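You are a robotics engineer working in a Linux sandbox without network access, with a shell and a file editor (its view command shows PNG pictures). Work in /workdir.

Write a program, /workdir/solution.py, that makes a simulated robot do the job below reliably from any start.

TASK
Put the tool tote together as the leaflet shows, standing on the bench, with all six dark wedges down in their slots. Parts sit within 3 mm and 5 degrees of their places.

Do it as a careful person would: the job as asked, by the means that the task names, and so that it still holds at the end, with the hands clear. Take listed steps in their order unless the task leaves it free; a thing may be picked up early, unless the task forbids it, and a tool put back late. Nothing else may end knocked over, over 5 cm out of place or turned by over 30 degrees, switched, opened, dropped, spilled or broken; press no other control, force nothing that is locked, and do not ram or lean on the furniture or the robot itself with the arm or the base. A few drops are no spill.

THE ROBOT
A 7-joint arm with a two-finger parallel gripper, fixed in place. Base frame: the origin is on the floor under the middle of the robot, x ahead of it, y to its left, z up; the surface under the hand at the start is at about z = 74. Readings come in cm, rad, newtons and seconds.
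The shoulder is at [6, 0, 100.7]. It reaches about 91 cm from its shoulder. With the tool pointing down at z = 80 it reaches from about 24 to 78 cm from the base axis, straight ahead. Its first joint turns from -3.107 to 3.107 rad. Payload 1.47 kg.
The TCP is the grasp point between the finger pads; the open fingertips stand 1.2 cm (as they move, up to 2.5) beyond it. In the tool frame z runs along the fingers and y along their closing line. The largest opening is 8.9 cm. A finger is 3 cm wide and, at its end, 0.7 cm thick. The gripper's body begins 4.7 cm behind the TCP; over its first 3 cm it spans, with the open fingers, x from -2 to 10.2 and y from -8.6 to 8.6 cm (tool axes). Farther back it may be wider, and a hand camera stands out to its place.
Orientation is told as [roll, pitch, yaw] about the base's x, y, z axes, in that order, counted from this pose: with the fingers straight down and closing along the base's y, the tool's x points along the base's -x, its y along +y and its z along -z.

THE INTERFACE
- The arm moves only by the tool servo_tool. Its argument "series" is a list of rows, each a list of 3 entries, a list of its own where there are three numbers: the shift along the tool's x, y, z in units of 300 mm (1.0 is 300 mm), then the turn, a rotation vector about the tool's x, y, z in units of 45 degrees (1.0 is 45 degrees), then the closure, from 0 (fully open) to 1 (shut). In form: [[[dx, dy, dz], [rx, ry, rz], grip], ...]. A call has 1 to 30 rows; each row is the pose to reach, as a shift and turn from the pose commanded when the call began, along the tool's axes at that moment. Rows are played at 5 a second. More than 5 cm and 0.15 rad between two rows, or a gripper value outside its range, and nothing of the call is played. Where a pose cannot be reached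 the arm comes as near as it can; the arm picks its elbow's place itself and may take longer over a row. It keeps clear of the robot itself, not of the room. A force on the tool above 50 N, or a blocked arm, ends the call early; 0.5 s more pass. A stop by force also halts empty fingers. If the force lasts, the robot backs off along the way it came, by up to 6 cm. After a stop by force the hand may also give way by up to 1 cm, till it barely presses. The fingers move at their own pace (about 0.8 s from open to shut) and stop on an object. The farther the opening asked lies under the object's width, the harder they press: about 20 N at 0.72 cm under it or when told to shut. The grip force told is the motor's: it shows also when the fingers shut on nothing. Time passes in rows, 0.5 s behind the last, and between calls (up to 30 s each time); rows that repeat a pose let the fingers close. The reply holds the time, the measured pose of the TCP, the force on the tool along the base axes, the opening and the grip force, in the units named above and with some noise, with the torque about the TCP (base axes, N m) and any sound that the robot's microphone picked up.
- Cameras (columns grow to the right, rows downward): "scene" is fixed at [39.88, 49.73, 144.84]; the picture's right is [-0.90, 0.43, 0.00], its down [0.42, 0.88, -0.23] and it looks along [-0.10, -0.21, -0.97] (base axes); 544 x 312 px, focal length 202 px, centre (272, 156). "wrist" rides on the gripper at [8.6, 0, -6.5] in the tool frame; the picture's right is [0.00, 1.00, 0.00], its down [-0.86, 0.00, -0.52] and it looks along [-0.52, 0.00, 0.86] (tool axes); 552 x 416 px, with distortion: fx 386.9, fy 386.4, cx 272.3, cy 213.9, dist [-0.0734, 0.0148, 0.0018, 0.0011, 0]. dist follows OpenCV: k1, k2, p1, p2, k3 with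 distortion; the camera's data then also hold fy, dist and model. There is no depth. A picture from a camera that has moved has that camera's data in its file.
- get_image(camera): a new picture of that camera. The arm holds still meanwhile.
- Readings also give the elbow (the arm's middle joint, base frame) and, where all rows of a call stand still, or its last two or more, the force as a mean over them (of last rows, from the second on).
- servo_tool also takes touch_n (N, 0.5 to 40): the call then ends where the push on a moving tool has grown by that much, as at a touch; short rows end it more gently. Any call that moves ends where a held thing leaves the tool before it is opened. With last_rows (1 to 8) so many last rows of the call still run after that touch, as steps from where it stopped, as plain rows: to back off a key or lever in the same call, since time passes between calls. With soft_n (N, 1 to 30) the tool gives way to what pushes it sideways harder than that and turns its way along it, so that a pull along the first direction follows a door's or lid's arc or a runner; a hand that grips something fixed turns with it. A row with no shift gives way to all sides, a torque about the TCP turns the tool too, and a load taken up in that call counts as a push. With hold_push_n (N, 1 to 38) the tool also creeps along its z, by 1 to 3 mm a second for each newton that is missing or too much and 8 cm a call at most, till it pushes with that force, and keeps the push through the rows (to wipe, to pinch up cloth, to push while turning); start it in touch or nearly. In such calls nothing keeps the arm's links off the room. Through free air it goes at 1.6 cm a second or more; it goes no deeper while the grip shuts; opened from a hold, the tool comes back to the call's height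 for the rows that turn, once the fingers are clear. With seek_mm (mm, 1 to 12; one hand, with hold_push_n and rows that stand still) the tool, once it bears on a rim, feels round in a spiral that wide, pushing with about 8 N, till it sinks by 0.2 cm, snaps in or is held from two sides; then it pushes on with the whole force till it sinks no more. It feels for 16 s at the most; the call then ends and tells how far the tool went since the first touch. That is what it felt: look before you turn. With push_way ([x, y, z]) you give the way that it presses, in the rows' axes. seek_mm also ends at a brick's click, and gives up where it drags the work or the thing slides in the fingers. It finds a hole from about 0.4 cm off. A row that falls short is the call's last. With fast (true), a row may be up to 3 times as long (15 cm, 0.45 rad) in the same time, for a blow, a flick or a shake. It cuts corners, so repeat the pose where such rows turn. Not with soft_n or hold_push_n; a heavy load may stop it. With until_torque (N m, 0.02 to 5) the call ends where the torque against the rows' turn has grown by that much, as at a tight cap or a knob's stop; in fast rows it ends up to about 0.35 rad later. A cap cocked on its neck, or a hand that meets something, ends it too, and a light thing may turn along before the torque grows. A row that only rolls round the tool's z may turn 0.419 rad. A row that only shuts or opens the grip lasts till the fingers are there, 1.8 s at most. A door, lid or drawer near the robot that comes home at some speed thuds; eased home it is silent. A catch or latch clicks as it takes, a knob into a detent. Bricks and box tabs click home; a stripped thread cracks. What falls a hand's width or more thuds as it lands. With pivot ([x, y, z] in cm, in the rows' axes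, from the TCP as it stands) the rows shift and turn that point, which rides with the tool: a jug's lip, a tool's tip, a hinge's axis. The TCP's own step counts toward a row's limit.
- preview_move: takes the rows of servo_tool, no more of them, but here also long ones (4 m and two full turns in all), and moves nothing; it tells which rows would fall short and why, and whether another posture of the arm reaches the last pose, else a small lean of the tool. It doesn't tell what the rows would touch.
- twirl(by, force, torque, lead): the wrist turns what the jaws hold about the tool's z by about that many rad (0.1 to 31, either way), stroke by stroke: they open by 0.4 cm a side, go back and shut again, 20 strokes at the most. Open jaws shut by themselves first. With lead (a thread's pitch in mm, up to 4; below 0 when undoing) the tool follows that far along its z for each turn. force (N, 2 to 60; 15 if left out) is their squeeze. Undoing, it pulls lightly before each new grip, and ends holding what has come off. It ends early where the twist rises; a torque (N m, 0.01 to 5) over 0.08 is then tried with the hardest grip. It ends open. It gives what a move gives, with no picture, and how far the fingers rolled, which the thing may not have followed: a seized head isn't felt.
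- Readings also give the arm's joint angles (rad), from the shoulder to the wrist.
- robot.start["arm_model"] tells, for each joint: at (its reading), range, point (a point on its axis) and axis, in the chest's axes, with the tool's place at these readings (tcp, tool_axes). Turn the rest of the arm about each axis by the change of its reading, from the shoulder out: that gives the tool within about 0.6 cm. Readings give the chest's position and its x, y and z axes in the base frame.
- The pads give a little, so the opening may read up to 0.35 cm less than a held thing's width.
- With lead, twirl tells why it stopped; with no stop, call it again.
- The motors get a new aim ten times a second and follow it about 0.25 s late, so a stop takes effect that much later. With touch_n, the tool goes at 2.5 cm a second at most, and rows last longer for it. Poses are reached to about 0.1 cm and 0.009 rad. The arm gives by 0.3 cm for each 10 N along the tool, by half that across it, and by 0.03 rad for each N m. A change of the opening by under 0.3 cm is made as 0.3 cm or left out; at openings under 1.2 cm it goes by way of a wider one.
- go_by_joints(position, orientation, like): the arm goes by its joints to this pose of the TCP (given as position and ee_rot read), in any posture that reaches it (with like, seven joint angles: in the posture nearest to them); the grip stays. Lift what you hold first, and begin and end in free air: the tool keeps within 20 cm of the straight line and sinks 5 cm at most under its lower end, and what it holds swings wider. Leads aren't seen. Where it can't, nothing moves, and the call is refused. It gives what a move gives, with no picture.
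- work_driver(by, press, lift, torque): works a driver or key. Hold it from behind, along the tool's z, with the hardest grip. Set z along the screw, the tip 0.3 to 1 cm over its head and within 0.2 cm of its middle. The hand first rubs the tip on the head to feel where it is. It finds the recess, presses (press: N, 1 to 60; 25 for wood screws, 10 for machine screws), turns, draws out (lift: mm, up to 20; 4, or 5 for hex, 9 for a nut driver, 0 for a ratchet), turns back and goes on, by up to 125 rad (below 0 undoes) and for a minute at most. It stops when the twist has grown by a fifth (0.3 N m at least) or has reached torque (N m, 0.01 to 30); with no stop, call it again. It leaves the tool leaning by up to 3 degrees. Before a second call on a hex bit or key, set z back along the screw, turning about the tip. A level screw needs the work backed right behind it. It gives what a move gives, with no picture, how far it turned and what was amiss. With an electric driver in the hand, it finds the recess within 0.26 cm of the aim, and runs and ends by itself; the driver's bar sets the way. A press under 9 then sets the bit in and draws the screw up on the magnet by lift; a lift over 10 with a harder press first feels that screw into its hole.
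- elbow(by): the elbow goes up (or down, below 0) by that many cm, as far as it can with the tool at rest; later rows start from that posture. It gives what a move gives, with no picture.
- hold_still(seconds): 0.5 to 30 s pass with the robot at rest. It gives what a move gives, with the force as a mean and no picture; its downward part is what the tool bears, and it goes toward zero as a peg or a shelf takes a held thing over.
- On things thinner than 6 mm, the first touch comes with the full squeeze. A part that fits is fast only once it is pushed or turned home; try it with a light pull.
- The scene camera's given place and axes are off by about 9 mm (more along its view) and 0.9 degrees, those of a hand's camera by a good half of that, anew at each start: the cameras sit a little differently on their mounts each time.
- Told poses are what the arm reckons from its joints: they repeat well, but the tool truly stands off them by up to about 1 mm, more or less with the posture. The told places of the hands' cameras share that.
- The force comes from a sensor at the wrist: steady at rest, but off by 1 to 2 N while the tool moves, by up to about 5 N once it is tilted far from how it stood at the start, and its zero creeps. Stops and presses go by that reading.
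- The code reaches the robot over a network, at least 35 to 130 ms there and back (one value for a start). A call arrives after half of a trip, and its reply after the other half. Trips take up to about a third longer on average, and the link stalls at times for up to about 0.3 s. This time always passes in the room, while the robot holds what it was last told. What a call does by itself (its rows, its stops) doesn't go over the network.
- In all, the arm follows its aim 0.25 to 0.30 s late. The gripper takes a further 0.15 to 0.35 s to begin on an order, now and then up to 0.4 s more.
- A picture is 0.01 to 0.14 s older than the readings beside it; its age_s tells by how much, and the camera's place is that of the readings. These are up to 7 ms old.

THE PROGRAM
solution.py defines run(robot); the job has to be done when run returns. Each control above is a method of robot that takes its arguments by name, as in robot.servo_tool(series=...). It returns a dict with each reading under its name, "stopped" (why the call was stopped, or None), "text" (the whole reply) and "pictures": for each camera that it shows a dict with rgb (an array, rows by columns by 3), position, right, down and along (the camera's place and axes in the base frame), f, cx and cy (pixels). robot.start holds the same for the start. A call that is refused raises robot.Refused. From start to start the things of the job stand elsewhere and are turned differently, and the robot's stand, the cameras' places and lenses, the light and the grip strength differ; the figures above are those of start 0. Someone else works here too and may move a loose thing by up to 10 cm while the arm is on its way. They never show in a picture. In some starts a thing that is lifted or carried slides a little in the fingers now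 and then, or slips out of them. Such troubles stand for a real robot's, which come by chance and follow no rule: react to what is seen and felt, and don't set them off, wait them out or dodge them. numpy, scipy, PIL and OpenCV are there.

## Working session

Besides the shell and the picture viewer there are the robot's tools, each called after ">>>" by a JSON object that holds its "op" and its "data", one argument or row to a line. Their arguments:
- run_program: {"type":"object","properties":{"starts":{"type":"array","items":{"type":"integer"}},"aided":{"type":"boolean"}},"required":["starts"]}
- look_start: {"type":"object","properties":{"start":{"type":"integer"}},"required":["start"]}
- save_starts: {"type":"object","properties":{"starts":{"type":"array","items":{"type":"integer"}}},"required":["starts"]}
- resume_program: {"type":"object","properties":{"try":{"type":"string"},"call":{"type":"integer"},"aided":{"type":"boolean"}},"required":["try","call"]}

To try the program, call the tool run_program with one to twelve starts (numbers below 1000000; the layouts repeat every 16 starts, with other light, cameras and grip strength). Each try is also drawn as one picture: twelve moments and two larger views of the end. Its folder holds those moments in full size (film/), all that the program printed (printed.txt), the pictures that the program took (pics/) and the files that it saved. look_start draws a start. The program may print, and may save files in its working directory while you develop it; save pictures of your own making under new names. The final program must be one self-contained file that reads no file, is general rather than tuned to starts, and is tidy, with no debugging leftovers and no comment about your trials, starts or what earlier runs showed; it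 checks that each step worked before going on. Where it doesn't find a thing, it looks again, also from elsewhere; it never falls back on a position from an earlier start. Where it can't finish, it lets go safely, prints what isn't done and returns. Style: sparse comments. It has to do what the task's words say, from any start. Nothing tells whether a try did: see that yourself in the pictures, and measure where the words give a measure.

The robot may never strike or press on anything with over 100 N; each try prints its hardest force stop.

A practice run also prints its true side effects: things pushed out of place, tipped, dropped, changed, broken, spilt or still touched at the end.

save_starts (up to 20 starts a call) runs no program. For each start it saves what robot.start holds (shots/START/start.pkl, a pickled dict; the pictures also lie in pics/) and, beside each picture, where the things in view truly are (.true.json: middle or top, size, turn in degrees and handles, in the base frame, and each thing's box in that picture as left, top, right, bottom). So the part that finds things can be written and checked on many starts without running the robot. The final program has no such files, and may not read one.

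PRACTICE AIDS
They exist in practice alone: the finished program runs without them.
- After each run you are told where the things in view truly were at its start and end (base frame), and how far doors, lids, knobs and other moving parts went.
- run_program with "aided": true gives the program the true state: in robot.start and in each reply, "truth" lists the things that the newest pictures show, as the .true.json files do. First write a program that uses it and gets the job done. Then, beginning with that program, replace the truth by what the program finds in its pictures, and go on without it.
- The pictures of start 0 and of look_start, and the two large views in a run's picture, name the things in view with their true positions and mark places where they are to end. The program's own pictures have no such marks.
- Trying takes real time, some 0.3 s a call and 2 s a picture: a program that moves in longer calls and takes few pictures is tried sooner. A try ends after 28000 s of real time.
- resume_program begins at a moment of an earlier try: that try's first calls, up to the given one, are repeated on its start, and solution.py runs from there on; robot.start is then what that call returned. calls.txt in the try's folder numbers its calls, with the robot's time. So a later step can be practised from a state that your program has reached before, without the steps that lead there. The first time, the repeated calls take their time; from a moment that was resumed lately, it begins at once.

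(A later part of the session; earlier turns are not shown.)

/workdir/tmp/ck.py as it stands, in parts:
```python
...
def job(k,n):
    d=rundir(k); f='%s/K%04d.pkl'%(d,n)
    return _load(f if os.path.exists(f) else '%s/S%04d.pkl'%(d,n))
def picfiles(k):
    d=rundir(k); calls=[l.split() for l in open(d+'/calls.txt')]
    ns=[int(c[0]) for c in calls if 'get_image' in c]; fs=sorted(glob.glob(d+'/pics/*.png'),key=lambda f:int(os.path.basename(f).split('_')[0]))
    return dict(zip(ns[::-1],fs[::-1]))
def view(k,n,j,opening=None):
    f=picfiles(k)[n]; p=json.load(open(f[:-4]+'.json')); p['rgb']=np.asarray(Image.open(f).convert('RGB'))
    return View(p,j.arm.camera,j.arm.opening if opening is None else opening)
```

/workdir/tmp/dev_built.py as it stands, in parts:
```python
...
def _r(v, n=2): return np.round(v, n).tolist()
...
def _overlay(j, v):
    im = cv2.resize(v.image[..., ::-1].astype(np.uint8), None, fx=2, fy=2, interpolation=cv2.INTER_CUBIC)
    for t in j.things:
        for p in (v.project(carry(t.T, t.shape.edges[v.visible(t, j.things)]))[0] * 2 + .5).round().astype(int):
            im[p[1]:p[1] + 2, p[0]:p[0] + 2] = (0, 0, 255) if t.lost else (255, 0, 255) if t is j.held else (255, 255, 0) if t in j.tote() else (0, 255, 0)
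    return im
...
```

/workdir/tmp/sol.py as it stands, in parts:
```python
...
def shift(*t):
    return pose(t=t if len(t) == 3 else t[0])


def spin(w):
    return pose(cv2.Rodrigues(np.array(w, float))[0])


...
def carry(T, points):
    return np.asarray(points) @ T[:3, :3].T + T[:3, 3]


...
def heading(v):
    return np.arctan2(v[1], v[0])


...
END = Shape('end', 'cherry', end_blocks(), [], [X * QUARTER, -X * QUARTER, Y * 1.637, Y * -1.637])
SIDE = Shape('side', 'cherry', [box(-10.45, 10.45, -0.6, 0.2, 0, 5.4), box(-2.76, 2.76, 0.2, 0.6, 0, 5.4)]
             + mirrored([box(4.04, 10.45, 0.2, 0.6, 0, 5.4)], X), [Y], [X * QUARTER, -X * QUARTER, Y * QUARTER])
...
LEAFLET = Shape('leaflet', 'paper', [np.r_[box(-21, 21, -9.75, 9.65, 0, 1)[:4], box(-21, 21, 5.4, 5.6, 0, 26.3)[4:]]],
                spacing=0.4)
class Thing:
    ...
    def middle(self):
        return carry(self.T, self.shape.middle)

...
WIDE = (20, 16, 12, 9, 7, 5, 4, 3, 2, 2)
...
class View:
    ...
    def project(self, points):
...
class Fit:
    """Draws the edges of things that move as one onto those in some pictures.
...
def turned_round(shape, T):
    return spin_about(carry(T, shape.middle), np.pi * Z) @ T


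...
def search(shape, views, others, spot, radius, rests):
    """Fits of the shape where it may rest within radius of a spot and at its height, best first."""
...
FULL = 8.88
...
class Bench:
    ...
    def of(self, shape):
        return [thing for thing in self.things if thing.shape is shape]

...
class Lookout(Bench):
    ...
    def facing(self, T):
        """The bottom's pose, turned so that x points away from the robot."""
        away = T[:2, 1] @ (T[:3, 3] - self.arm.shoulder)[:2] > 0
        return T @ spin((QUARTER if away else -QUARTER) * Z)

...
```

View /workdir/runs/024_start208/film.png

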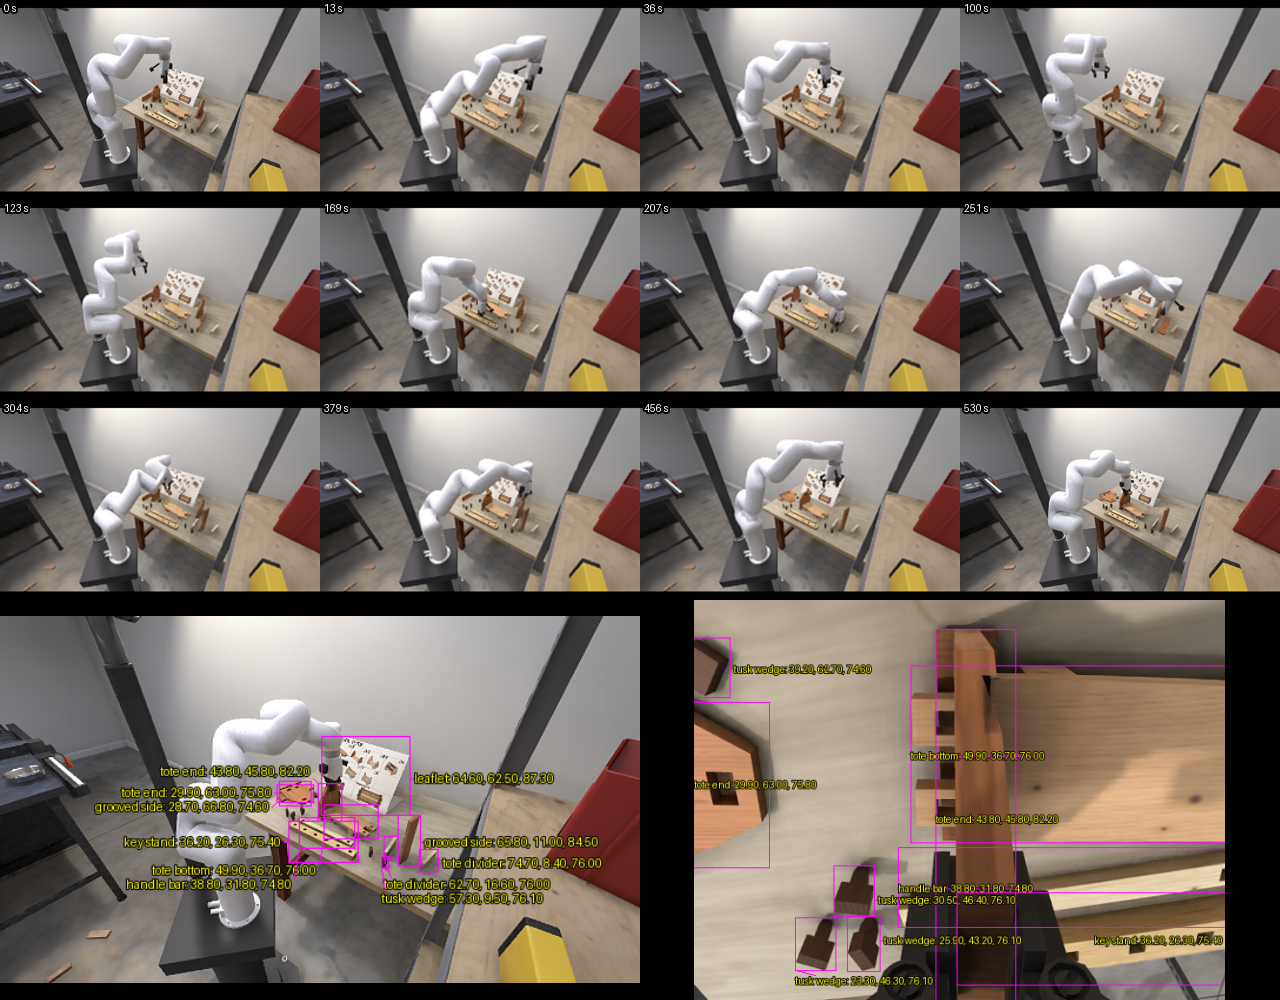

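```bash
cd /workdir; for s in 203 207 209; do echo == $s; grep -B5 -A7 "TROUBLE" runs/024_start$s/log.txt | grep -v "  creep\|align" | cut -c1-190; done | head -120
```

```text
== 203
 623 look  bar left 4.71 tote 0.77/255 [40.81, 33.25, 73.96] [0.001, -0.0] 
 623 check False False [-4.73, 0.03, 0.03] [-0.001, 0.019, 0.001]
 623 == next handle bar done 10 clock 1143.4 cpu 139
 623 take handle bar [43.9, 29.7, 88.2] G [7.5, 0.0, 1.75] tilt 0.02 w 2.4 goal 3.0
 627 look  bar left 4.90 tote 0.60/450 [40.94, 33.2, 73.95] [0.022, 0.022] 
 627 TROUBLE things have moved
 627 == next handle bar done 10 clock 1153.9 cpu 142
 627 take handle bar [44.0, 29.6, 87.9] G [7.5, 0.0, 2.25] tilt 0.06 w 2.4 goal 3.0
 630 look  bar left 4.65 tote 0.66/470 [40.95, 33.21, 73.94] [-0.0, -0.0] 
 633 look held 0.89/82 d[-0.02, -0.01, 0.08] r[-0.0, 0.001, -0.001] tote 0.76/262 [40.97, 33.23, 73.93] [0.0, 0.0] 
 633   opening 2.41
 633 feed 4.7
 634   force [1.88, 0.16, 1.98] [-0.12, 0.18, 0.07]
== 207
  29 survey 16 level 73.93 cam [0.59, -0.07, 0.39]
  29 == next end done 0 clock 91.3 cpu 39
  29 take handle bar [33.4, 33.7, 74.7] G [-0.0, 0.0, 2.6] tilt 0.0 w 2.4 goal [33.8, 31.5, 73.9]
  35 look  tote 0.78/59 [46.83, 37.94, 73.93]  
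  36   ! servo_tool stopped in row 7: the force on the tool changed by as much as was asked; the commanded pose now lies on the row's line, as far along as the tool got []
  37 TROUBLE the fingers met something
  37 == next end done 0 clock 138.5 cpu 53
  37 find handle bar [33.3, 33.8, 74.7]
  46   cand [(0.93, 273, [25.5, 40.0, 74.7], [0.0, -0.0, 1.0]), (0.74, 278, [27.2, 38.2, 74.7], [-0.0, 0.0, 1.0]), (0.46, 324, [32.3, 32.8, 74.7], [-0.0, -0.0, 1.0])] cpu 55
  46   found [25.5, 40.0, 74.7] up [0.0, -0.0, 1.0]
  46 take wedge [37.8, 54.0, 76.0] G [-0.6, 0.0, 4.35] tilt 0.0 w 2.4 goal [24.8, 49.5, 73.9]
  51 look  tote 0.86/75 [46.83, 37.95, 73.94]  
  54 look held 0.65/68 d[-0.08, 0.02, 0.05] r[-0.001, -0.001, -0.0] tote 0.72/16 [46.83, 37.95, 73.93]  
--
 208 take wedge [24.4, 56.6, 76.0] G [1.66, 0.0, 4.77] tilt 0.26 w 2.4 goal 0.7
 212 look  tote 0.00/0 [46.62, 38.11, 73.93]  
 215 look held 0.80/77 d[-0.07, -0.01, -0.14] r[0.001, 0.005, -0.0] tote 0.00/0 [46.62, 38.11, 73.93]  
 215   opening 2.39
 216   ! servo_tool stopped in row 24: the held thing left the tool; the commanded pose is now the measured one []
 217 TROUBLE the wedge slipped out
 217 == next wedge done 3 clock 452.6 cpu 80
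 217 find wedge [33.5, 51.2, 82.5]
 227   cand [(0.81, 140, [32.5, 52.1, 76.0], [0.0, 0.0, 1.0]), (0.81, 140, [32.5, 52.1, 76.0], [0.0, -0.0, 1.0]), (0.81, 140, [32.5, 52.1, 76.0], [0.0, -0.0, 1.0])] cpu 83
 227   found [32.5, 52.1, 76.0] up [0.0, 0.0, 1.0]
 227 take wedge [32.5, 52.1, 76.0] G [1.66, 0.0, 4.77] tilt 0.26 w 2.4 goal 0.7
 231 look  tote 0.86/94 [46.62, 38.03, 73.95]  
 234 look held 0.76/85 d[-0.13, 0.01, 0.05] r[-0.001, 0.003, -0.0] tote 0.58/41 [46.62, 38.03, 73.93]  
--
 449 look  tote 0.00/0 [46.64, 38.04, 73.93]  
 452 look held 0.80/120 d[0.01, 0.01, 0.13] r[-0.0, 0.002, -0.002] tote 0.00/0 [46.64, 38.04, 73.93]  
 452   opening 1.2
 452 set_down
 454   ! servo_tool stopped in row 14: the held thing left the tool; the commanded pose is now the measured one []
 455 TROUBLE the divider slipped out
 455 == next divider done 8 clock 905.3 cpu 109
 455 find divider [28.6, 65.9, 79.1]
 465   cand [(0.81, 163, [29.6, 66.9, 76.0], [-0.0, 0.0, 1.0]), (0.81, 159, [29.6, 66.9, 75.9], [0.0, -0.0, 1.0]), (0.8, 159, [29.6, 66.9, 75.9], [0.0, -0.0, 1.0])] cpu 111
 465   found [29.6, 66.9, 75.9] up [0.0, -0.0, 1.0]
 465 take divider [29.6, 66.9, 75.9] G [-0.0, 0.0, 2.85] tilt 0.0 w 1.2 goal 0.0
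 469 look  tote 0.00/0 [46.64, 38.04, 73.93]  
 472 look held 0.73/128 d[0.04, 0.0, 0.02] r[0.001, 0.008, -0.0] tote 0.00/0 [46.64, 38.04, 73.93]  
--
 538 take divider [62.3, 19.5, 75.9] G [-0.0, 0.0, 2.85] tilt 0.0 w 1.2 goal 0.0
 542 look  tote 0.00/0 [46.56, 38.03, 73.93]  
 545 look held 0.86/97 d[0.01, -0.0, -0.12] r[-0.003, -0.002, 0.001] tote 0.00/0 [46.56, 38.03, 73.93]  
 545   opening 1.2
 546   ! servo_tool stopped in row 14: the held thing left the tool; the commanded pose is now the measured one []
 547 TROUBLE the divider slipped out
 547 == next divider done 9 clock 1093.1 cpu 121
 547 find divider [62.2, 19.5, 94.8]
 556   cand [(0.79, 162, [62.3, 19.3, 75.9], [0.0, 0.0, 1.0]), (0.79, 162, [62.3, 19.3, 75.9], [0.0, 0.0, 1.0]), (0.79, 162, [62.3, 19.3, 75.9], [0.0, 0.0, 1.0])] cpu 123
 556   found [62.3, 19.3, 75.9] up [0.0, 0.0, 1.0]
 556 take divider [62.3, 19.3, 75.9] G [-0.0, 0.0, 2.85] tilt 0.0 w 1.2 goal 0.0
 560 look  tote 0.00/0 [46.56, 38.03, 73.93]  
 563 look held 0.84/97 d[-0.04, 0.0, -0.06] r[-0.002, -0.004, 0.003] tote 0.00/0 [46.56, 38.03, 73.93]  
== 209
 570 look  tote 0.18/8 [55.46, 32.82, 73.88] [0.0, 0.0] 
 573 look held 0.95/122 d[0.14, -0.02, -0.02] r[-0.0, 0.006, 0.001] tote 0.00/0 [55.46, 32.82, 73.88] [0.0, 0.0] 
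 573   opening 2.4
 573 set_down
 574   ! servo_tool stopped in row 5: the held thing left the tool; the commanded pose is now the measured one []
 575 TROUBLE the handle bar slipped out
 575 == next handle bar done 10 clock 1065.4 cpu 133
 575 find handle bar [56.7, 53.8, 80.5]
 588   cand [(0.91, 273, [56.6, 54.9, 74.7], [0.0, 0.0, 1.0]), (0.63, 278, [54.7, 58.2, 74.7], [0.0, 0.0, 1.0]), (0.63, 270, [56.7, 54.9, 75.1], [0.0, 1.0, -0.0])] cpu 137
 588   found [56.6, 54.9, 74.7] up [0.0, 0.0, 1.0]
 588 take handle bar [56.6, 54.9, 74.7] G [-0.0, 0.0, 3.05] tilt 0.2 w 2.4 goal [43.0, 47.5, 73.9]
 592 look  tote 0.61/109 [55.54, 32.75, 73.87] [-0.0, -0.0] 
 595 look held 0.85/174 d[0.08, -0.04, 0.13] r[0.0, 0.009, 0.001] tote 0.29/6 [55.54, 32.75, 73.88] [-0.0, -0.0] 
--
 681 look  bar left 4.80 tote 0.70/253 [55.79, 32.57, 73.89] [0.022, 0.022] 
 681 check False False [-4.44, 0.03, 0.04] [0.0, 0.02, 0.002]
 681 == next handle bar done 10 clock 1268.2 cpu 159
 681 take handle bar [58.3, 28.9, 88.1] G [7.5, 0.0, 1.75] tilt 0.02 w 2.4 goal 3.0
 685 look  bar left 4.70 tote 0.82/400 [55.6, 32.82, 73.84] [0.0, -0.0] 
 685 TROUBLE things have moved
 685 == next handle bar done 10 clock 1279.7 cpu 160
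 685 take handle bar [58.4, 28.9, 87.7] G [7.5, 0.0, 1.75] tilt 0.09 w 2.4 goal 3.0
 688 look  bar left 4.81 tote 0.81/397 [55.58, 32.8, 73.85] [-0.0, 0.0] 
 691 look held 0.77/81 d[-0.04, -0.0, -0.06] r[-0.0, 0.001, 0.002] tote 0.89/266 [55.59, 32.84, 73.89] [-0.0, -0.0] 
 691   opening 2.4
 691 feed 4.7
 692   force [-0.23, 0.58, -0.53] [0.01, -0.06, -0.02]
```

```bash
cd /workdir; n=$(grep -n "take side" runs/024_start205/log.txt | head -1 | cut -d: -f1); tail -n +$n runs/024_start205/log.txt | cut -c1-200 | head -100
```

```text
 379 take side [21.9, 59.9, 76.6] G [-1.3, 0.0, 4.85] tilt 0.0 w 1.2 goal 0.0
 383 look  tote 0.00/0 [47.07, 32.63, 73.9]  
 386 look held 0.85/118 d[-0.04, -0.0, -0.02] r[0.002, -0.002, 0.0] tote 0.00/0 [47.07, 32.63, 73.9]  
 386   opening 1.2
 390 look held 0.81/123 d[-0.05, -0.0, -0.02] r[0.004, -0.005, 0.0] left 10.93 miss [[0.7, -3.9, -0.2], [0.7, -5.1, 0.2]] rot [-0.001, 0.002, 0.006] tote 0.92/163 [47.17, 32.64, 73.93]  
 390 align 9.85 0
 392 look held 0.83/119 d[-0.06, 0.0, -0.02] r[0.002, -0.004, -0.0] left 10.65 miss [[-1.2, 0.2, -4.5], [-1.0, 0.0, 4.6]] rot [-0.009, 0.043, 0.001] tote 0.94/142 [47.17, 32.63, 73.91]  
 394 look held 0.83/117 d[-0.05, 0.0, -0.02] r[0.001, -0.004, -0.001] left 10.65 miss [[-1.0, -0.2, -5.0], [-0.8, -0.9, 5.1]] rot [0.0, 0.048, 0.003] tote 0.93/142 [47.17, 32.58, 73.91]  
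 396 look held 0.81/118 d[-0.05, 0.0, -0.02] r[0.002, -0.004, -0.001] left 10.63 miss [[-1.5, 0.5, -5.1], [-1.3, 0.4, 5.2]] rot [0.005, 0.049, 0.0] tote 0.93/144 [47.19, 32.62, 73.91]  
 406   creep True steps 9 of 0.88 F [-0.5, -0.6, -0.5, -0.4, -0.5, -0.6, -0.5, -0.5, -0.6, -0.5]
 410   creep True steps 3 of 0.3 F [1.0, 1.0, 1.0, 0.9]
 420   creep True steps 9 of 0.9 F [-0.5, -0.5, -0.5, -0.4, -0.2, 0.4, -0.6, -0.4, -0.5, -0.5]
 422 look held 0.81/115 d[-0.05, 0.0, -0.01] r[0.001, -0.005, -0.001] left 9.34 miss [[0.3, -0.2, -0.2], [0.3, -0.3, 0.2]] rot [0.001, 0.002, 0.001] tote 0.94/142 [47.19, 32.56, 73.9]  
 422 advance 0.3
 424 look held 0.83/115 d[-0.09, 0.0, -0.04] r[0.001, 0.0, -0.001] left 7.51 miss [[-0.0, -0.8, 1.2], [0.0, -0.7, -1.2]] rot [-0.0, -0.011, -0.0] tote 0.95/134 [47.18, 32.57, 73.89]  
 426 look held 0.69/77 d[1.22, -0.01, -1.14] r[-0.001, 0.401, -0.001] left 4.07 miss [[26.4, 0.2, 43.1], [43.1, -1.0, -38.8]] rot [-0.0, -0.403, 0.006] tote 0.90/65 [47.33, 32.32, 73.91]  
 426 withdraw
 428 TROUBLE the side sticks
 429 look held 0.69/77 d[1.22, -0.01, -1.14] r[-0.0, 0.401, -0.0] left 14.94 miss [[24.5, 0.3, 43.2], [41.2, -0.6, -38.8]] rot [-0.002, -0.403, 0.004] tote 0.94/145 [47.29, 32.47, 73.91]  
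 429 set_down
 432 look held 0.71/77 d[1.22, -0.0, -1.14] r[-0.0, 0.401, -0.0] left -0.13 miss [[175.5, 105.0, -0.4], [279.1, -76.5, 0.4]] rot [-0.005, 0.002, 1.047] tote 0.79/69 [47.32, 32.67, 73.92]  
 433   ! servo_tool stopped in row 8: the force on the tool changed by as much as was asked; the commanded pose now lies on the row's line, as far along as the tool got []
 436   creep False steps 1 of 2.5 F [-0.4, 1.7]
 439 look  tote 0.86/94 [47.32, 32.66, 73.9]  
 439 == next side done 6 clock 994.4 cpu 188
 439 take side [34.0, 51.5, 76.6] G [1.3, 0.0, 4.85] tilt 0.0 w 1.2 goal 0.0
 443 look  tote 0.44/15 [47.32, 32.66, 73.9]  
 443 TROUBLE things have moved
 443 == next side done 6 clock 1005.1 cpu 188
 443 take side [36.2, 52.0, 76.6] G [1.3, 0.0, 4.85] tilt 0.0 w 1.2 goal 0.0
 445 look  tote 0.43/36 [47.32, 32.66, 73.9]  
 448 look held 0.80/75 d[-0.09, 0.0, 0.02] r[0.001, -0.002, 0.0] tote 0.00/0 [47.32, 32.66, 73.9]  
 448   opening 1.2
 452 look held 0.84/75 d[-0.09, 0.0, 0.01] r[0.002, -0.001, 0.001] left 11.09 miss [[0.7, 4.3, 0.1], [0.8, 2.2, -0.1]] rot [0.001, -0.001, 0.01] tote 0.91/143 [47.34, 32.4, 73.9]  
 452 align 9.85 0
 454 look held 0.86/75 d[-0.08, 0.01, 0.01] r[0.002, -0.001, 0.0] left 10.65 miss [[-2.1, -0.2, -5.3], [-1.8, -0.6, 5.3]] rot [0.002, 0.051, 0.002] tote 0.91/146 [47.32, 32.4, 73.92]  
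 456 look held 0.85/75 d[-0.08, 0.0, 0.01] r[0.002, -0.001, 0.0] left 10.63 miss [[-1.2, -0.1, -4.7], [-0.9, -0.3, 4.8]] rot [-0.003, 0.045, 0.001] tote 0.92/141 [47.34, 32.4, 73.93]  
 466   creep True steps 9 of 0.88 F [-0.3, -0.4, -0.3, -0.4, -0.5, -0.4, -0.5, -0.5, -0.3, -0.3]
 470   creep True steps 3 of 0.3 F [0.7, 0.8, 1.0, 1.0]
 480   creep True steps 9 of 0.9 F [-0.3, -0.2, -0.3, -0.3, -0.2, -0.2, -0.3, -0.4, -0.3, -0.6]
 482 look held 0.84/75 d[-0.09, 0.01, 0.01] r[0.002, -0.001, 0.0] left 9.37 miss [[-0.0, -0.6, 0.1], [-0.1, -0.1, -0.1]] rot [0.0, -0.001, -0.002] tote 0.89/143 [47.34, 32.45, 73.9]  
 482 advance 0.3
 484 look held 0.85/75 d[-0.09, 0.01, 0.01] r[0.002, -0.001, 0.0] left 7.39 miss [[0.0, -0.5, 0.1], [0.0, 0.0, -0.1]] rot [-0.002, -0.001, -0.003] tote 0.90/129 [47.3, 32.46, 73.9]  
 486 look held 0.74/75 d[-0.08, 0.0, 0.01] r[0.002, -0.001, 0.001] left 2.39 miss [[1.1, -1.0, 0.2], [1.1, 0.6, -0.2]] rot [-0.001, -0.002, -0.008] tote 0.93/58 [47.36, 32.41, 73.9]  
 488 look held 0.75/75 d[-0.1, 0.01, 0.03] r[0.002, -0.004, 0.001] left 0.25 miss [[0.4, -1.3, -0.1], [0.4, 0.5, 0.1]] rot [-0.0, 0.001, -0.008] tote 0.74/27 [47.36, 32.41, 73.9]  
 493   creep False steps 4 of 0.7 F [-0.3, -0.4, -0.3, 0.2, 2.7]
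 496 look  tote 0.89/136 [47.31, 32.5, 73.92]  
 496 check True False [0.03, 0.01, -0.0] [-0.0, 0.0, -0.0]
 496 == next side done 7 clock 1091.9 cpu 194
 562 TROUBLE no side can be brought to its place
 562 == next side done 7 clock 1343.9 cpu 289
 629 TROUBLE no side can be brought to its place
 629 == next side done 7 clock 1605.6 cpu 376
 698 TROUBLE no side can be brought to its place
```

```bash
cd /workdir; grep -h "survey" runs/024_start20*/log.txt; grep -B8 -A6 "stopped on the way" runs/024_start205/log.txt | cut -c1-200; grep "take\|find\|cand" runs/024_start205/log.txt | cut -c1-160; cat tmp/ck.py tmp/L.py
```

```text
  29 survey 16 level 73.89 cam [-0.18, 0.44, 0.84]
  66 survey 16 level 73.87 cam [-0.21, 0.05, 0.27]
  28 survey 16 level 73.95 cam [-0.42, 0.22, 1.22]
  28 survey 16 level 73.93 cam [-0.11, -0.07, 0.64]
  50 survey 16 level 73.95 cam [0.01, 0.23, 1.39]
  73 survey 15 level 73.9 cam [-0.51, 0.28, 0.53]
  40 survey 16 level 73.93 cam [-0.25, -0.09, -0.9]
  29 survey 16 level 73.93 cam [0.59, -0.07, 0.39]
  38 survey 16 level 73.84 cam [-0.53, 0.1, -0.51]
  28 survey 16 level 73.88 cam [0.42, 0.11, -0.32]
  94 look  tote 0.82/34 [47.19, 32.67, 73.9]  
  94 == next end done 0 clock 344.4 cpu 136
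  94 take wedge [41.4, 26.6, 76.0] G [0.6, 0.0, 4.35] tilt 0.0 w 2.4 goal [64.0, 12.6, 73.9]
  97 look  tote 0.95/131 [47.18, 32.68, 73.9]  
 100 look held 0.82/55 d[0.0, -0.0, -0.08] r[-0.001, 0.007, 0.001] tote 0.92/103 [47.15, 32.65, 73.9]  
 100   opening 2.4
 100 set_down
 103   ! servo_tool stopped in row 9: the force on the tool changed by as much as was asked; the commanded pose now lies on the row's line, as far along as the tool got []
 105 TROUBLE stopped on the way
 106 look held 0.80/58 d[-0.03, -0.01, -0.09] r[0.0, 0.009, 0.0] tote 0.00/0 [47.15, 32.65, 73.9]  
 106 set_down
 107   ! servo_tool stopped in row 4: the force on the tool changed by as much as was asked; the commanded pose now lies on the row's line, as far along as the tool got []
 109 TROUBLE stopped on the way
 110   ! servo_tool stopped in row 9: the force on the tool changed by as much as was asked; the commanded pose now lies on the row's line, as far along as the tool got []
 113 == next end done 0 clock 390.9 cpu 145
 113 find wedge [64.0, 12.7, 81.3]
 122   cand [(0.84, 167, [64.0, 12.6, 81.4], [0.0, -0.0, 1.0]), (0.38, 105, [57.4, 26.0, 79.5], [0.1, -0.0, 1.0]), (0.32, 45, [53.8, 24.7, 75.0], [-0.0, 0.9, 0.3])] cpu 148
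 122   found [64.0, 12.6, 81.4] up [0.0, -0.0, 1.0]
 122 take wedge [57.2, 35.2, 76.0] G [0.6, 0.0, 4.35] tilt 0.0 w 2.4 goal [28.0, 54.6, 73.9]
  73 take handle bar [34.2, 24.3, 74.7] G [-0.0, 0.0, 2.6] tilt 0.0 w 2.4 goal [34.0, 24.6, 73.9]
  94 take wedge [41.4, 26.6, 76.0] G [0.6, 0.0, 4.35] tilt 0.0 w 2.4 goal [64.0, 12.6, 73.9]
 113 find wedge [64.0, 12.7, 81.3]
 122   cand [(0.84, 167, [64.0, 12.6, 81.4], [0.0, -0.0, 1.0]), (0.38, 105, [57.4, 26.0, 79.5], [0.1, -0.0, 1.0]), (0.32, 45, [53.8, 24.7, 75.0], [-0.0, 0.9, 0.
 122 take wedge [57.2, 35.2, 76.0] G [0.6, 0.0, 4.35] tilt 0.0 w 2.4 goal [28.0, 54.6, 73.9]
 145 take wedge [30.7, 35.6, 76.0] G [-0.6, 0.0, 4.35] tilt 0.0 w 2.4 goal [20.5, 45.6, 73.9]
 167 take end [62.7, 21.7, 82.1] G [0.0, 0.0, 16.65] tilt 0.0 w 1.4 goal 0.0
 213 take end [32.2, 47.4, 82.0] G [0.0, 0.0, 16.65] tilt 0.0 w 1.4 goal 0.0
 269 take wedge [64.0, 12.5, 81.4] G [1.66, 0.0, 4.77] tilt 0.27 w 2.4 goal 0.7
 295 take wedge [27.9, 54.6, 76.0] G [1.66, 0.0, 4.77] tilt 0.26 w 2.4 goal 0.7
 324 take wedge [20.5, 45.5, 76.0] G [1.66, 0.0, 4.77] tilt 0.26 w 2.4 goal 0.7
 351 take wedge [47.6, 10.8, 76.0] G [1.66, 0.0, 4.77] tilt 0.26 w 2.4 goal 0.7
 379 take side [21.9, 59.9, 76.6] G [-1.3, 0.0, 4.85] tilt 0.0 w 1.2 goal 0.0
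 439 take side [34.0, 51.5, 76.6] G [1.3, 0.0, 4.85] tilt 0.0 w 1.2 goal 0.0
 443 take side [36.2, 52.0, 76.6] G [1.3, 0.0, 4.85] tilt 0.0 w 1.2 goal 0.0
# load checkpoints and pictures of a run
import sys,glob,json,os
src=open('/workdir/solution.py').read(); exec(src)
from PIL import Image
class _Fake: n=0
_S['r']=_Fake(); _log=lambda *a:print(*a)
def rundir(k): return glob.glob('/workdir/runs/%s*'%k)[0]
def job(k,n):
    d=rundir(k); f='%s/K%04d.pkl'%(d,n)
    return _load(f if os.path.exists(f) else '%s/S%04d.pkl'%(d,n))
def picfiles(k):
    d=rundir(k); calls=[l.split() for l in open(d+'/calls.txt')]
    ns=[int(c[0]) for c in calls if 'get_image' in c]; fs=sorted(glob.glob(d+'/pics/*.png'),key=lambda f:int(os.path.basename(f).split('_')[0]))
    return dict(zip(ns[::-1],fs[::-1]))
def view(k,n,j,opening=None):
    f=picfiles(k)[n]; p=json.load(open(f[:-4]+'.json')); p['rgb']=np.asarray(Image.open(f).convert('RGB'))
    return View(p,j.arm.camera,j.arm.opening if opening is None else opening)
import sys,cv2,glob,numpy as np
d=glob.glob('runs/%s*'%sys.argv[1])[0]; ims=[cv2.imread('%s/L%04d.jpg'%(d,int(n))) for n in sys.argv[2:]]
if len(ims)>1: ims=[cv2.resize(i,None,fx=.72,fy=.72,interpolation=cv2.INTER_AREA) for i in ims]; ims+=[ims[0]*0]*(len(ims)%2); ims=[np.hstack(ims[i:i+2]) for i in range(0,len(ims),2)]
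cv2.imwrite('tmp/v.png',np.vstack(ims))
```

```bash
cd /workdir; cat > tmp/b1.py <<'E'
exec(open('tmp/ck.py').read())
k='024_start205'; j=job(k,73); pf=picfiles(k)
vs=[view(k,n,j,FULL) for n in sorted(pf) if n<=73 and 'wrist' in pf[n]]
print(len(vs))
T=shift(70,18.3,j.level)@spin(np.radians(42)*Z)
for tt in T,turned_round(SIDE,T):
    f=Fit([Thing(SIDE,tt)],vs,j.things,spans=WIDE); print(f.score,f.count,_r(f.T[:3,3]))
for t in j.things: print(t.shape.name,_r(t.middle,1),_r(np.degrees(heading(t.T[:,0])),0))
frame=j.facing(j.bottom.T)
fs=search(SIDE,vs,j.things,carry(frame,(0,-5,0)),62,SIDE.rests[:1])
print([(_r(f.score),f.count,_r(f.T[:3,3],1)) for f in fs])
good=[v for v in vs if v.project(T[:3,3])[1]]
ims=[_overlay(j,v) for v in good[:4]]
ims=[cv2.resize(i,None,fx=.6,fy=.6,interpolation=cv2.INTER_AREA) for i in ims]
cv2.imwrite('tmp/v.png',np.vstack([np.hstack(ims[:2]),np.hstack(ims[2:4])]))
E
export OMP_NUM_THREADS=1; python3 tmp/b1.py
```

```text
26
0.8699275713343437 1069 [70.15, 18.4, 73.91]
0.7433270462313442 923 [70.16, 18.4, 73.91]
bottom [47.2, 32.7, 75.9] 134.0
leaflet [71.7, 40.6, 87.1] -48.0
end [62.8, 21.8, 82.1] 123.0
end [32.2, 47.4, 82.0] -56.0
side [21.8, 60.0, 76.6] 65.0
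key stand [29.2, 19.4, 75.3] 135.0
handle bar [34.2, 24.3, 74.7] 135.0
divider [15.9, 40.9, 75.9] 134.0
divider [79.6, 11.6, 75.9] 172.0
wedge [56.6, 11.5, 76.0] 105.0
wedge [41.4, 26.6, 76.0] 30.0
wedge [47.7, 10.8, 76.0] 155.0
wedge [57.2, 35.2, 76.0] 97.0
wedge [30.7, 35.6, 76.0] 114.0
wedge [12.8, 37.1, 76.0] 75.0
[(0.44, np.int64(1279), [67.4, 15.9, 73.9]), (0.4, np.int64(1343), [64.5, 13.2, 73.9]), (0.35, np.int64(41), [70.9, 77.1, 73.9]), (0.28, np.int64(55), [66.8, 73.4, 73.9]), (0.25, np.int64(1361), [59.5, 8.6, 73.9]), (0.16, np.int64(128), [64.8, 71.2, 73.9]), (0.14, np.int64(506), [44.5, 62.6, 73.9]), (0.13, np.int64(142), [64.1, 70.5, 73.9]), (0.13, np.int64(600), [47.2, 56.0, 73.9])]
```

View /workdir/tmp/v.png

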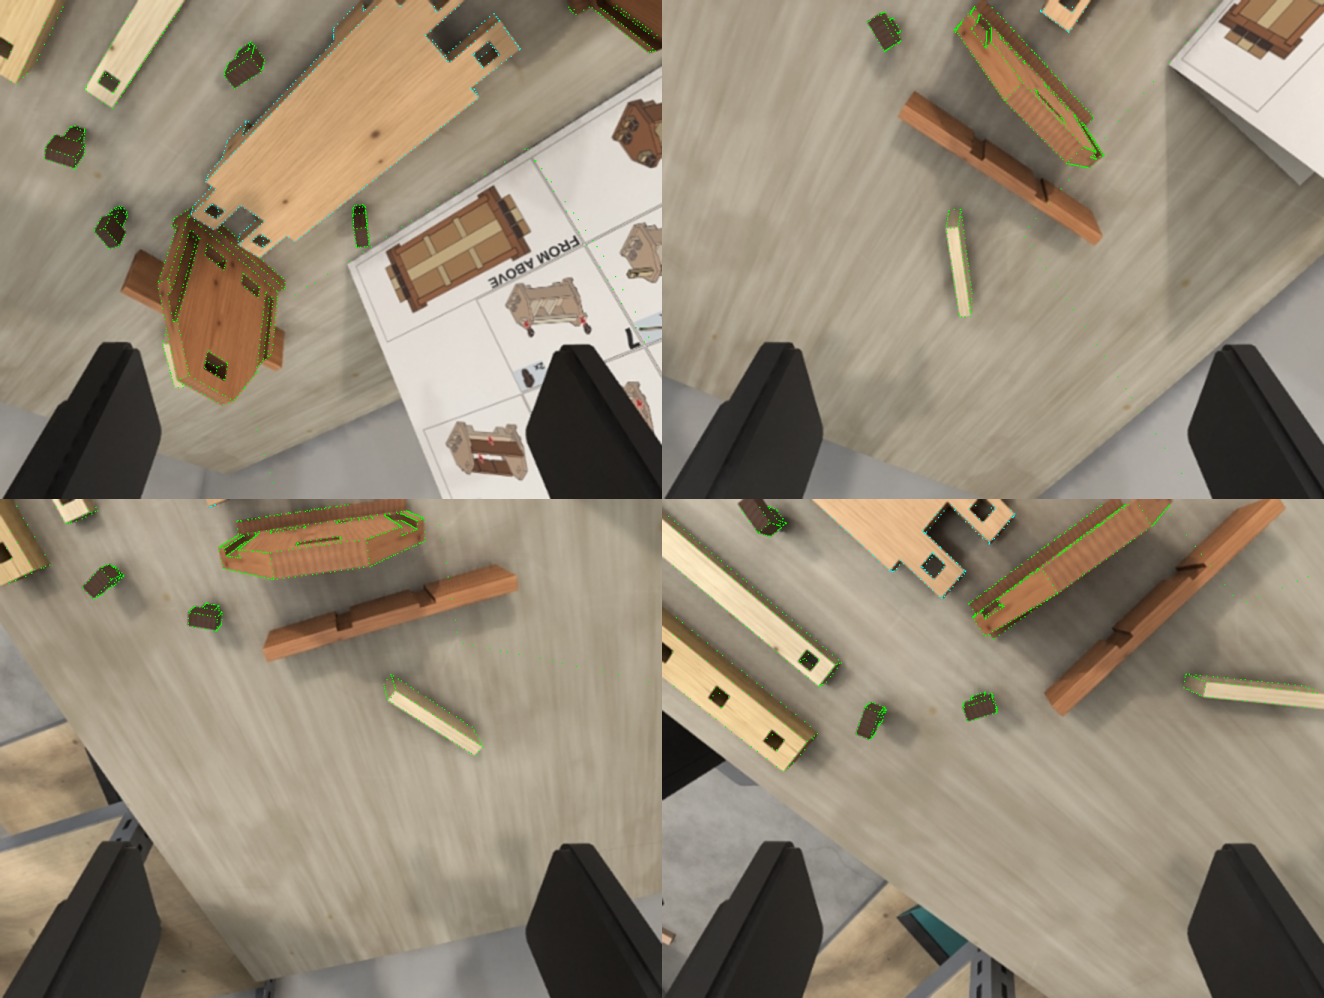

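```bash
cd /workdir; python3 tmp/L.py 024_start208 68 76 164 169; cp tmp/v.png tmp/v1.png; python3 - <<'E'
import cv2,glob,numpy as np,os
ims=[]
for s in 202,206:
    fs=sorted(glob.glob('runs/024_start%d/pics/*.png'%s),key=lambda f:int(os.path.basename(f).split('_')[0]))[-3:]
    ims.append(np.hstack([cv2.imread(f) for f in fs]))
cv2.imwrite('tmp/v2.png',np.vstack(ims))
E
```

```text
(no output)
```

View /workdir/tmp/v1.png

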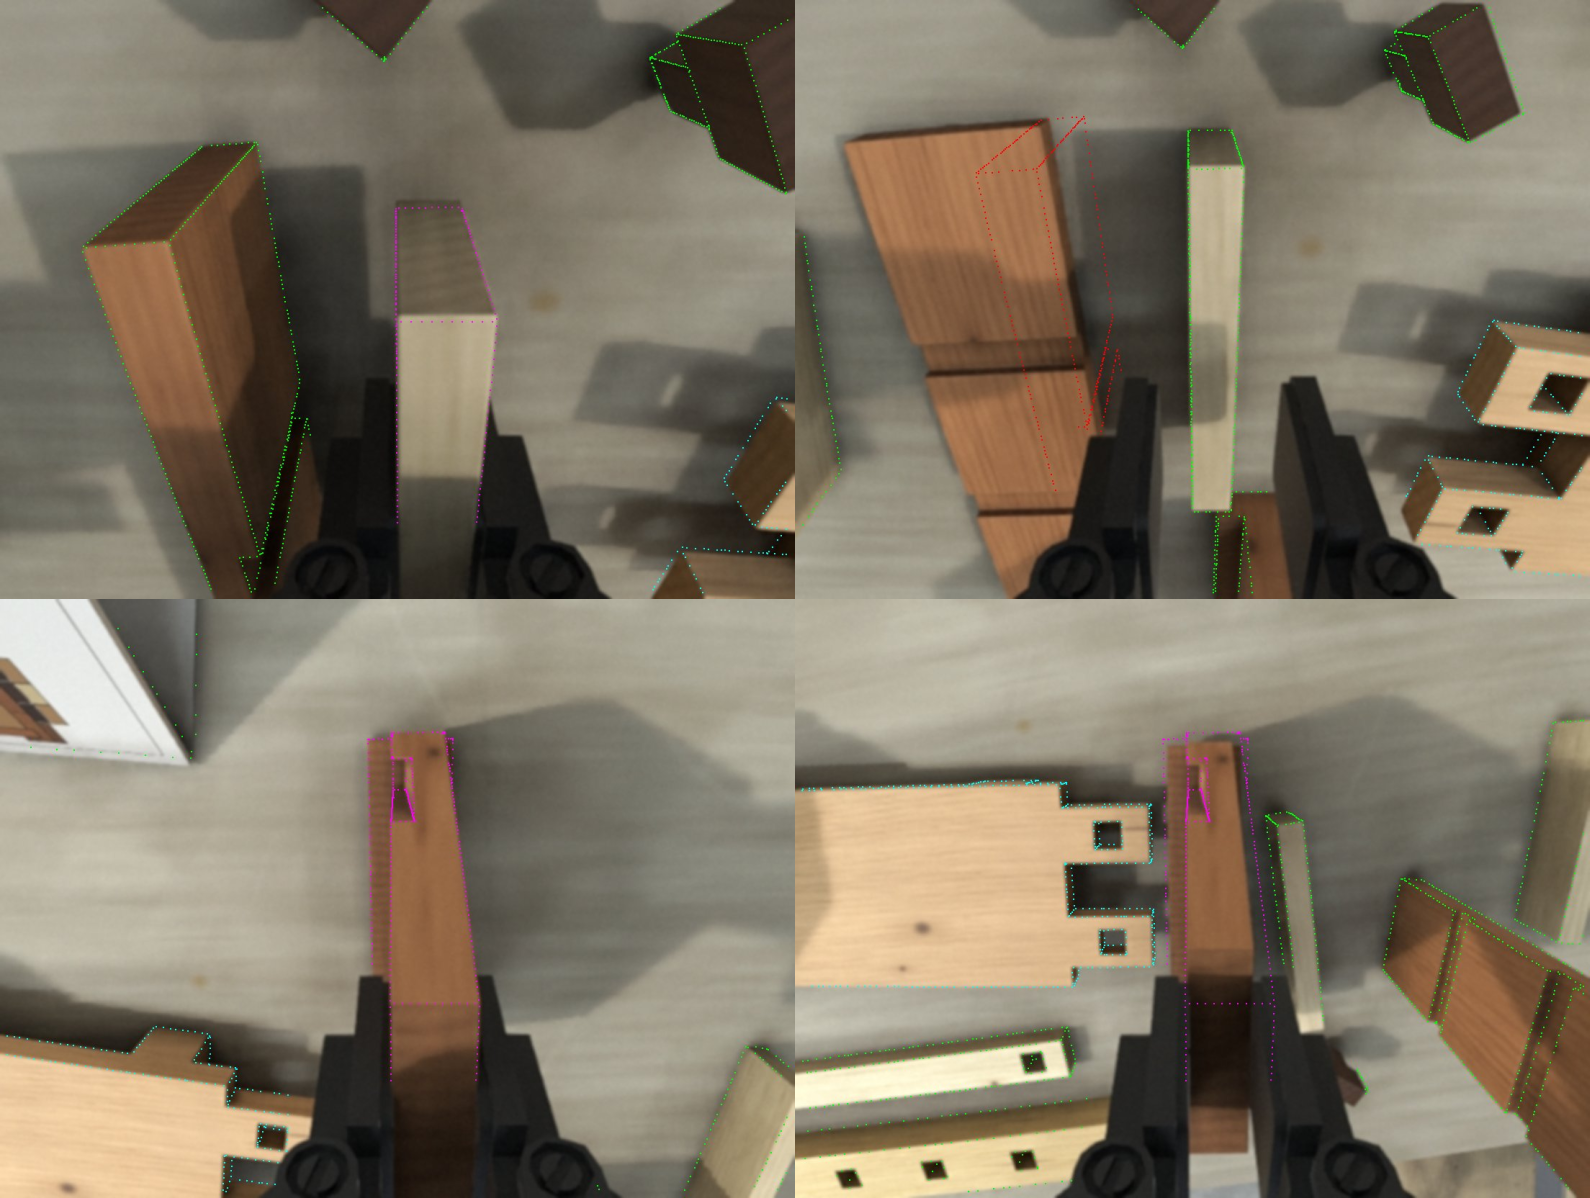

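View /workdir/tmp/v2.png

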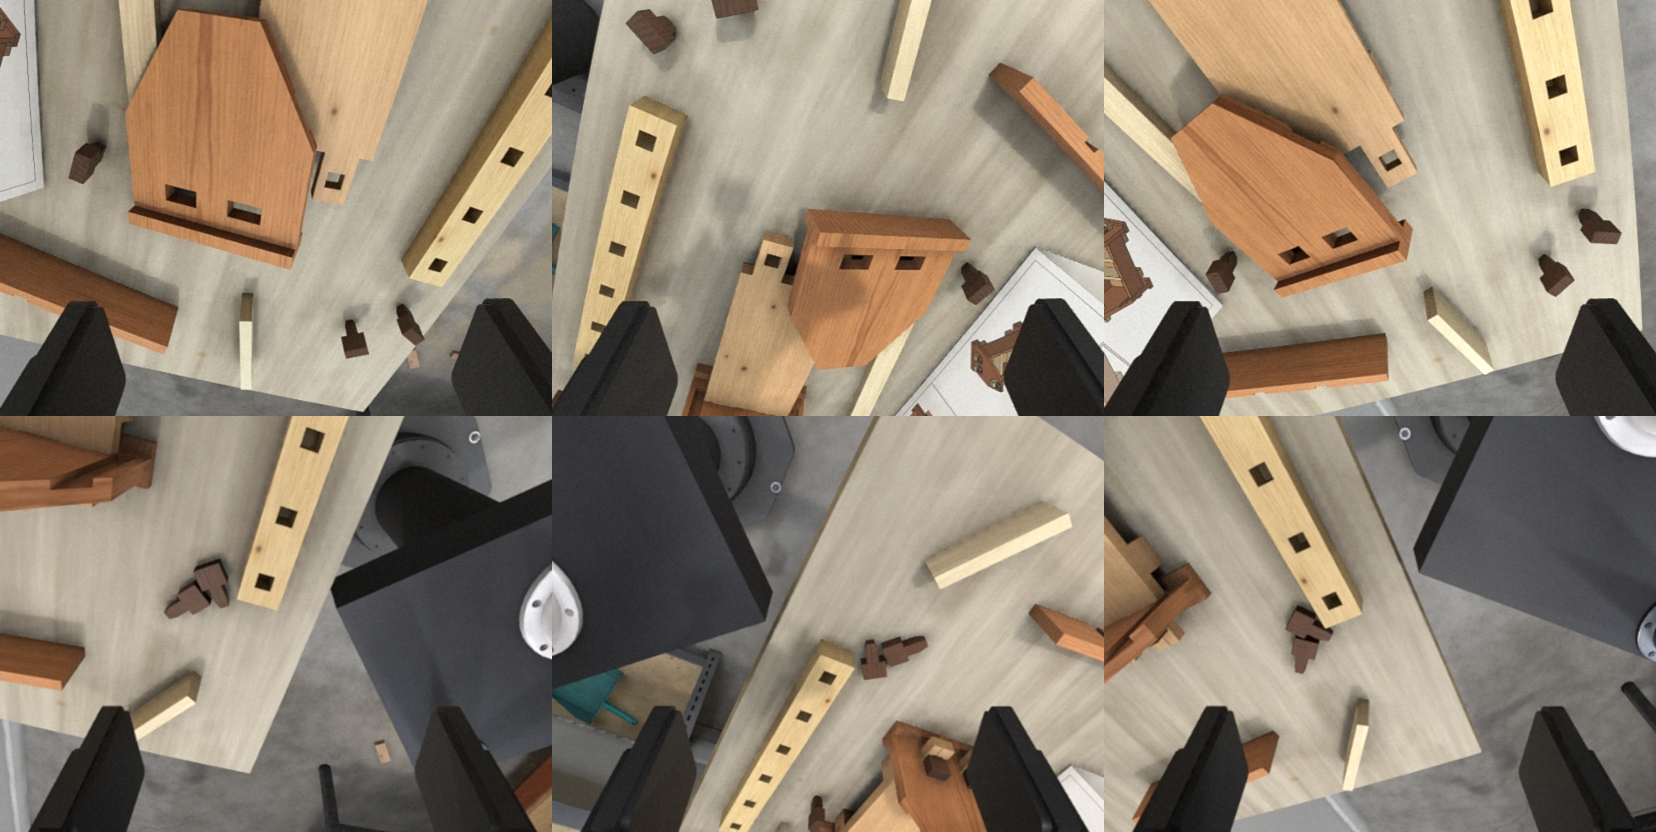

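```bash
cd /workdir; cp -r src tmp/src_bak4
cat tmp/ed.py; cat > tmp/b2.py <<'E'
exec(open('tmp/ck.py').read())
import re
for d in sorted(glob.glob('runs/02[34]_start*')):
    k=os.path.basename(d)
    n=int([l for l in open(d+'/log.txt') if ' survey ' in l][0].split()[0])
    j=job(k,n); pf=picfiles(k)
    vs=[view(k,m,j,FULL) for m in sorted(pf) if m<=n and 'wrist' in pf[m]][:11]
    frame=j.facing(j.bottom.T)
    fs=search(LEAFLET,vs,[j.bottom],carry(frame,(26,0,0)),22,LEAFLET.rests[:1])
    L=j.of(LEAFLET)[0]
    print(k,_r(L.middle[:2],1),_r(np.degrees(heading(L.T[:,0])),0),[(_r(f.score),int(f.count),_r(carry(f.T,LEAFLET.middle)[:2],0),int(np.degrees(heading(f.T[:,0])))) for f in fs[:4]])
E
export OMP_NUM_THREADS=1; python3 tmp/b2.py; grep -ho "leaflet middle[^;]*" runs/024_start20*/*.txt | head -3; ls runs/024_start205 | grep -v "^[KLS]0"
```

```text
def sub(f,a,b,n=1):
    s=open(f).read(); assert s.count(a)>=1,(f,a); open(f,'w').write(s.replace(a,b) if n==0 else s.replace(a,b,n))
def between(f,a,b,new):
    s=open(f).read(); i=s.index(a); k=s.index(b,i) if b else len(s); open(f,'w').write(s[:i]+new+s[k:])
G,V,A,B,L,P,J,D='src/10_geom.py','src/20_vision.py','src/30_arm.py','src/40_bench.py','src/45_lookout.py','src/50_plan.py','src/60_job.py','tmp/dev.py'
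023_start33 [76.6, 58.0] -48.0 [(0.5, 53, [77.0, 58.0], -47), (0.36, 35, [91.0, 42.0], -47), (0.24, 33, [93.0, 56.0], 43), (0.22, 22, [98.0, 48.0], 9)]
023_start34 [70.5, 60.4] -51.0 [(0.55, 57, [70.0, 60.0], -50), (0.46, 58, [75.0, 71.0], -170), (0.36, 49, [57.0, 76.0], -51), (0.29, 35, [84.0, 76.0], -161)]
023_start39 [60.4, 58.2] -44.0 [(0.61, 109, [60.0, 58.0], -44), (0.23, 87, [68.0, 51.0], -45), (0.19, 49, [72.0, 59.0], -12), (0.17, 31, [85.0, 73.0], -155)]
023_start45 [57.5, 56.0] -48.0 [(0.51, 66, [57.0, 56.0], -47), (0.3, 88, [72.0, 40.0], -48), (0.3, 31, [80.0, 63.0], -159), (0.2, 57, [73.0, 56.0], 43)]
024_start200 [77.6, 49.7] -40.0 [(0.62, 78, [78.0, 50.0], -39), (0.28, 50, [90.0, 55.0], -171), (0.26, 28, [88.0, 67.0], 13), (0.17, 80, [64.0, 61.0], -39)]
024_start201 [78.0, -10.5] -91.0 [(0.75, 96, [78.0, -10.0], -91), (0.39, 64, [90.0, 1.0], -179), (0.2, 27, [95.0, -10.0], 147), (0.18, 28, [97.0, 1.0], 164)]
024_start202 [59.9, 62.3] -40.0 [(0.38, 42, [60.0, 62.0], -39), (0.28, 38, [59.0, 79.0], 49), (0.27, 43, [61.0, 72.0], -152), (0.24, 33, [76.0, 49.0], -39)]
024_start203 [61.0, 58.4] -46.0 [(0.43, 48, [61.0, 58.0], -45), (0.3, 42, [68.0, 69.0], 63), (0.2, 42, [76.0, 65.0], -149), (0.18, 39, [82.0, 48.0], -177)]
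024_start204 [55.6, 58.5] -37.0 [(0.49, 86, [56.0, 59.0], -36), (0.42, 70, [72.0, 60.0], 52), (0.27, 41, [83.0, 51.0], 11), (0.2, 44, [65.0, 67.0], 27)]
024_start205 [71.7, 40.6] -48.0 [(0.3, 84, [72.0, 41.0], -48), (0.25, 44, [64.0, 70.0], 84), (0.23, 37, [84.0, 52.0], -171), (0.23, 79, [78.0, 48.0], 15)]
024_start206 [69.8, 40.8] -46.0 [(0.85, 77, [70.0, 41.0], -46)]
024_start207 [65.5, 53.3] -47.0 [(0.48, 73, [65.0, 53.0], -47), (0.31, 88, [72.0, 56.0], 85), (0.18, 84, [59.0, 60.0], -47), (0.14, 77, [83.0, 45.0], 19)]
024_start208 [64.8, 62.6] -51.0 [(0.46, 47, [65.0, 63.0], -50), (0.17, 45, [83.0, 54.0], 18), (0.14, 28, [73.0, 72.0], 72), (0.11, 59, [71.0, 55.0], -51)]
024_start209 [76.9, 58.0] -48.0 [(0.36, 46, [77.0, 58.0], -47), (0.26, 32, [84.0, 67.0], 61), (0.18, 35, [94.0, 57.0], 43), (0.17, 43, [85.0, 49.0], -47)]
calls.txt
film
film.png
log.txt
pics
printed.txt
solution.py
```

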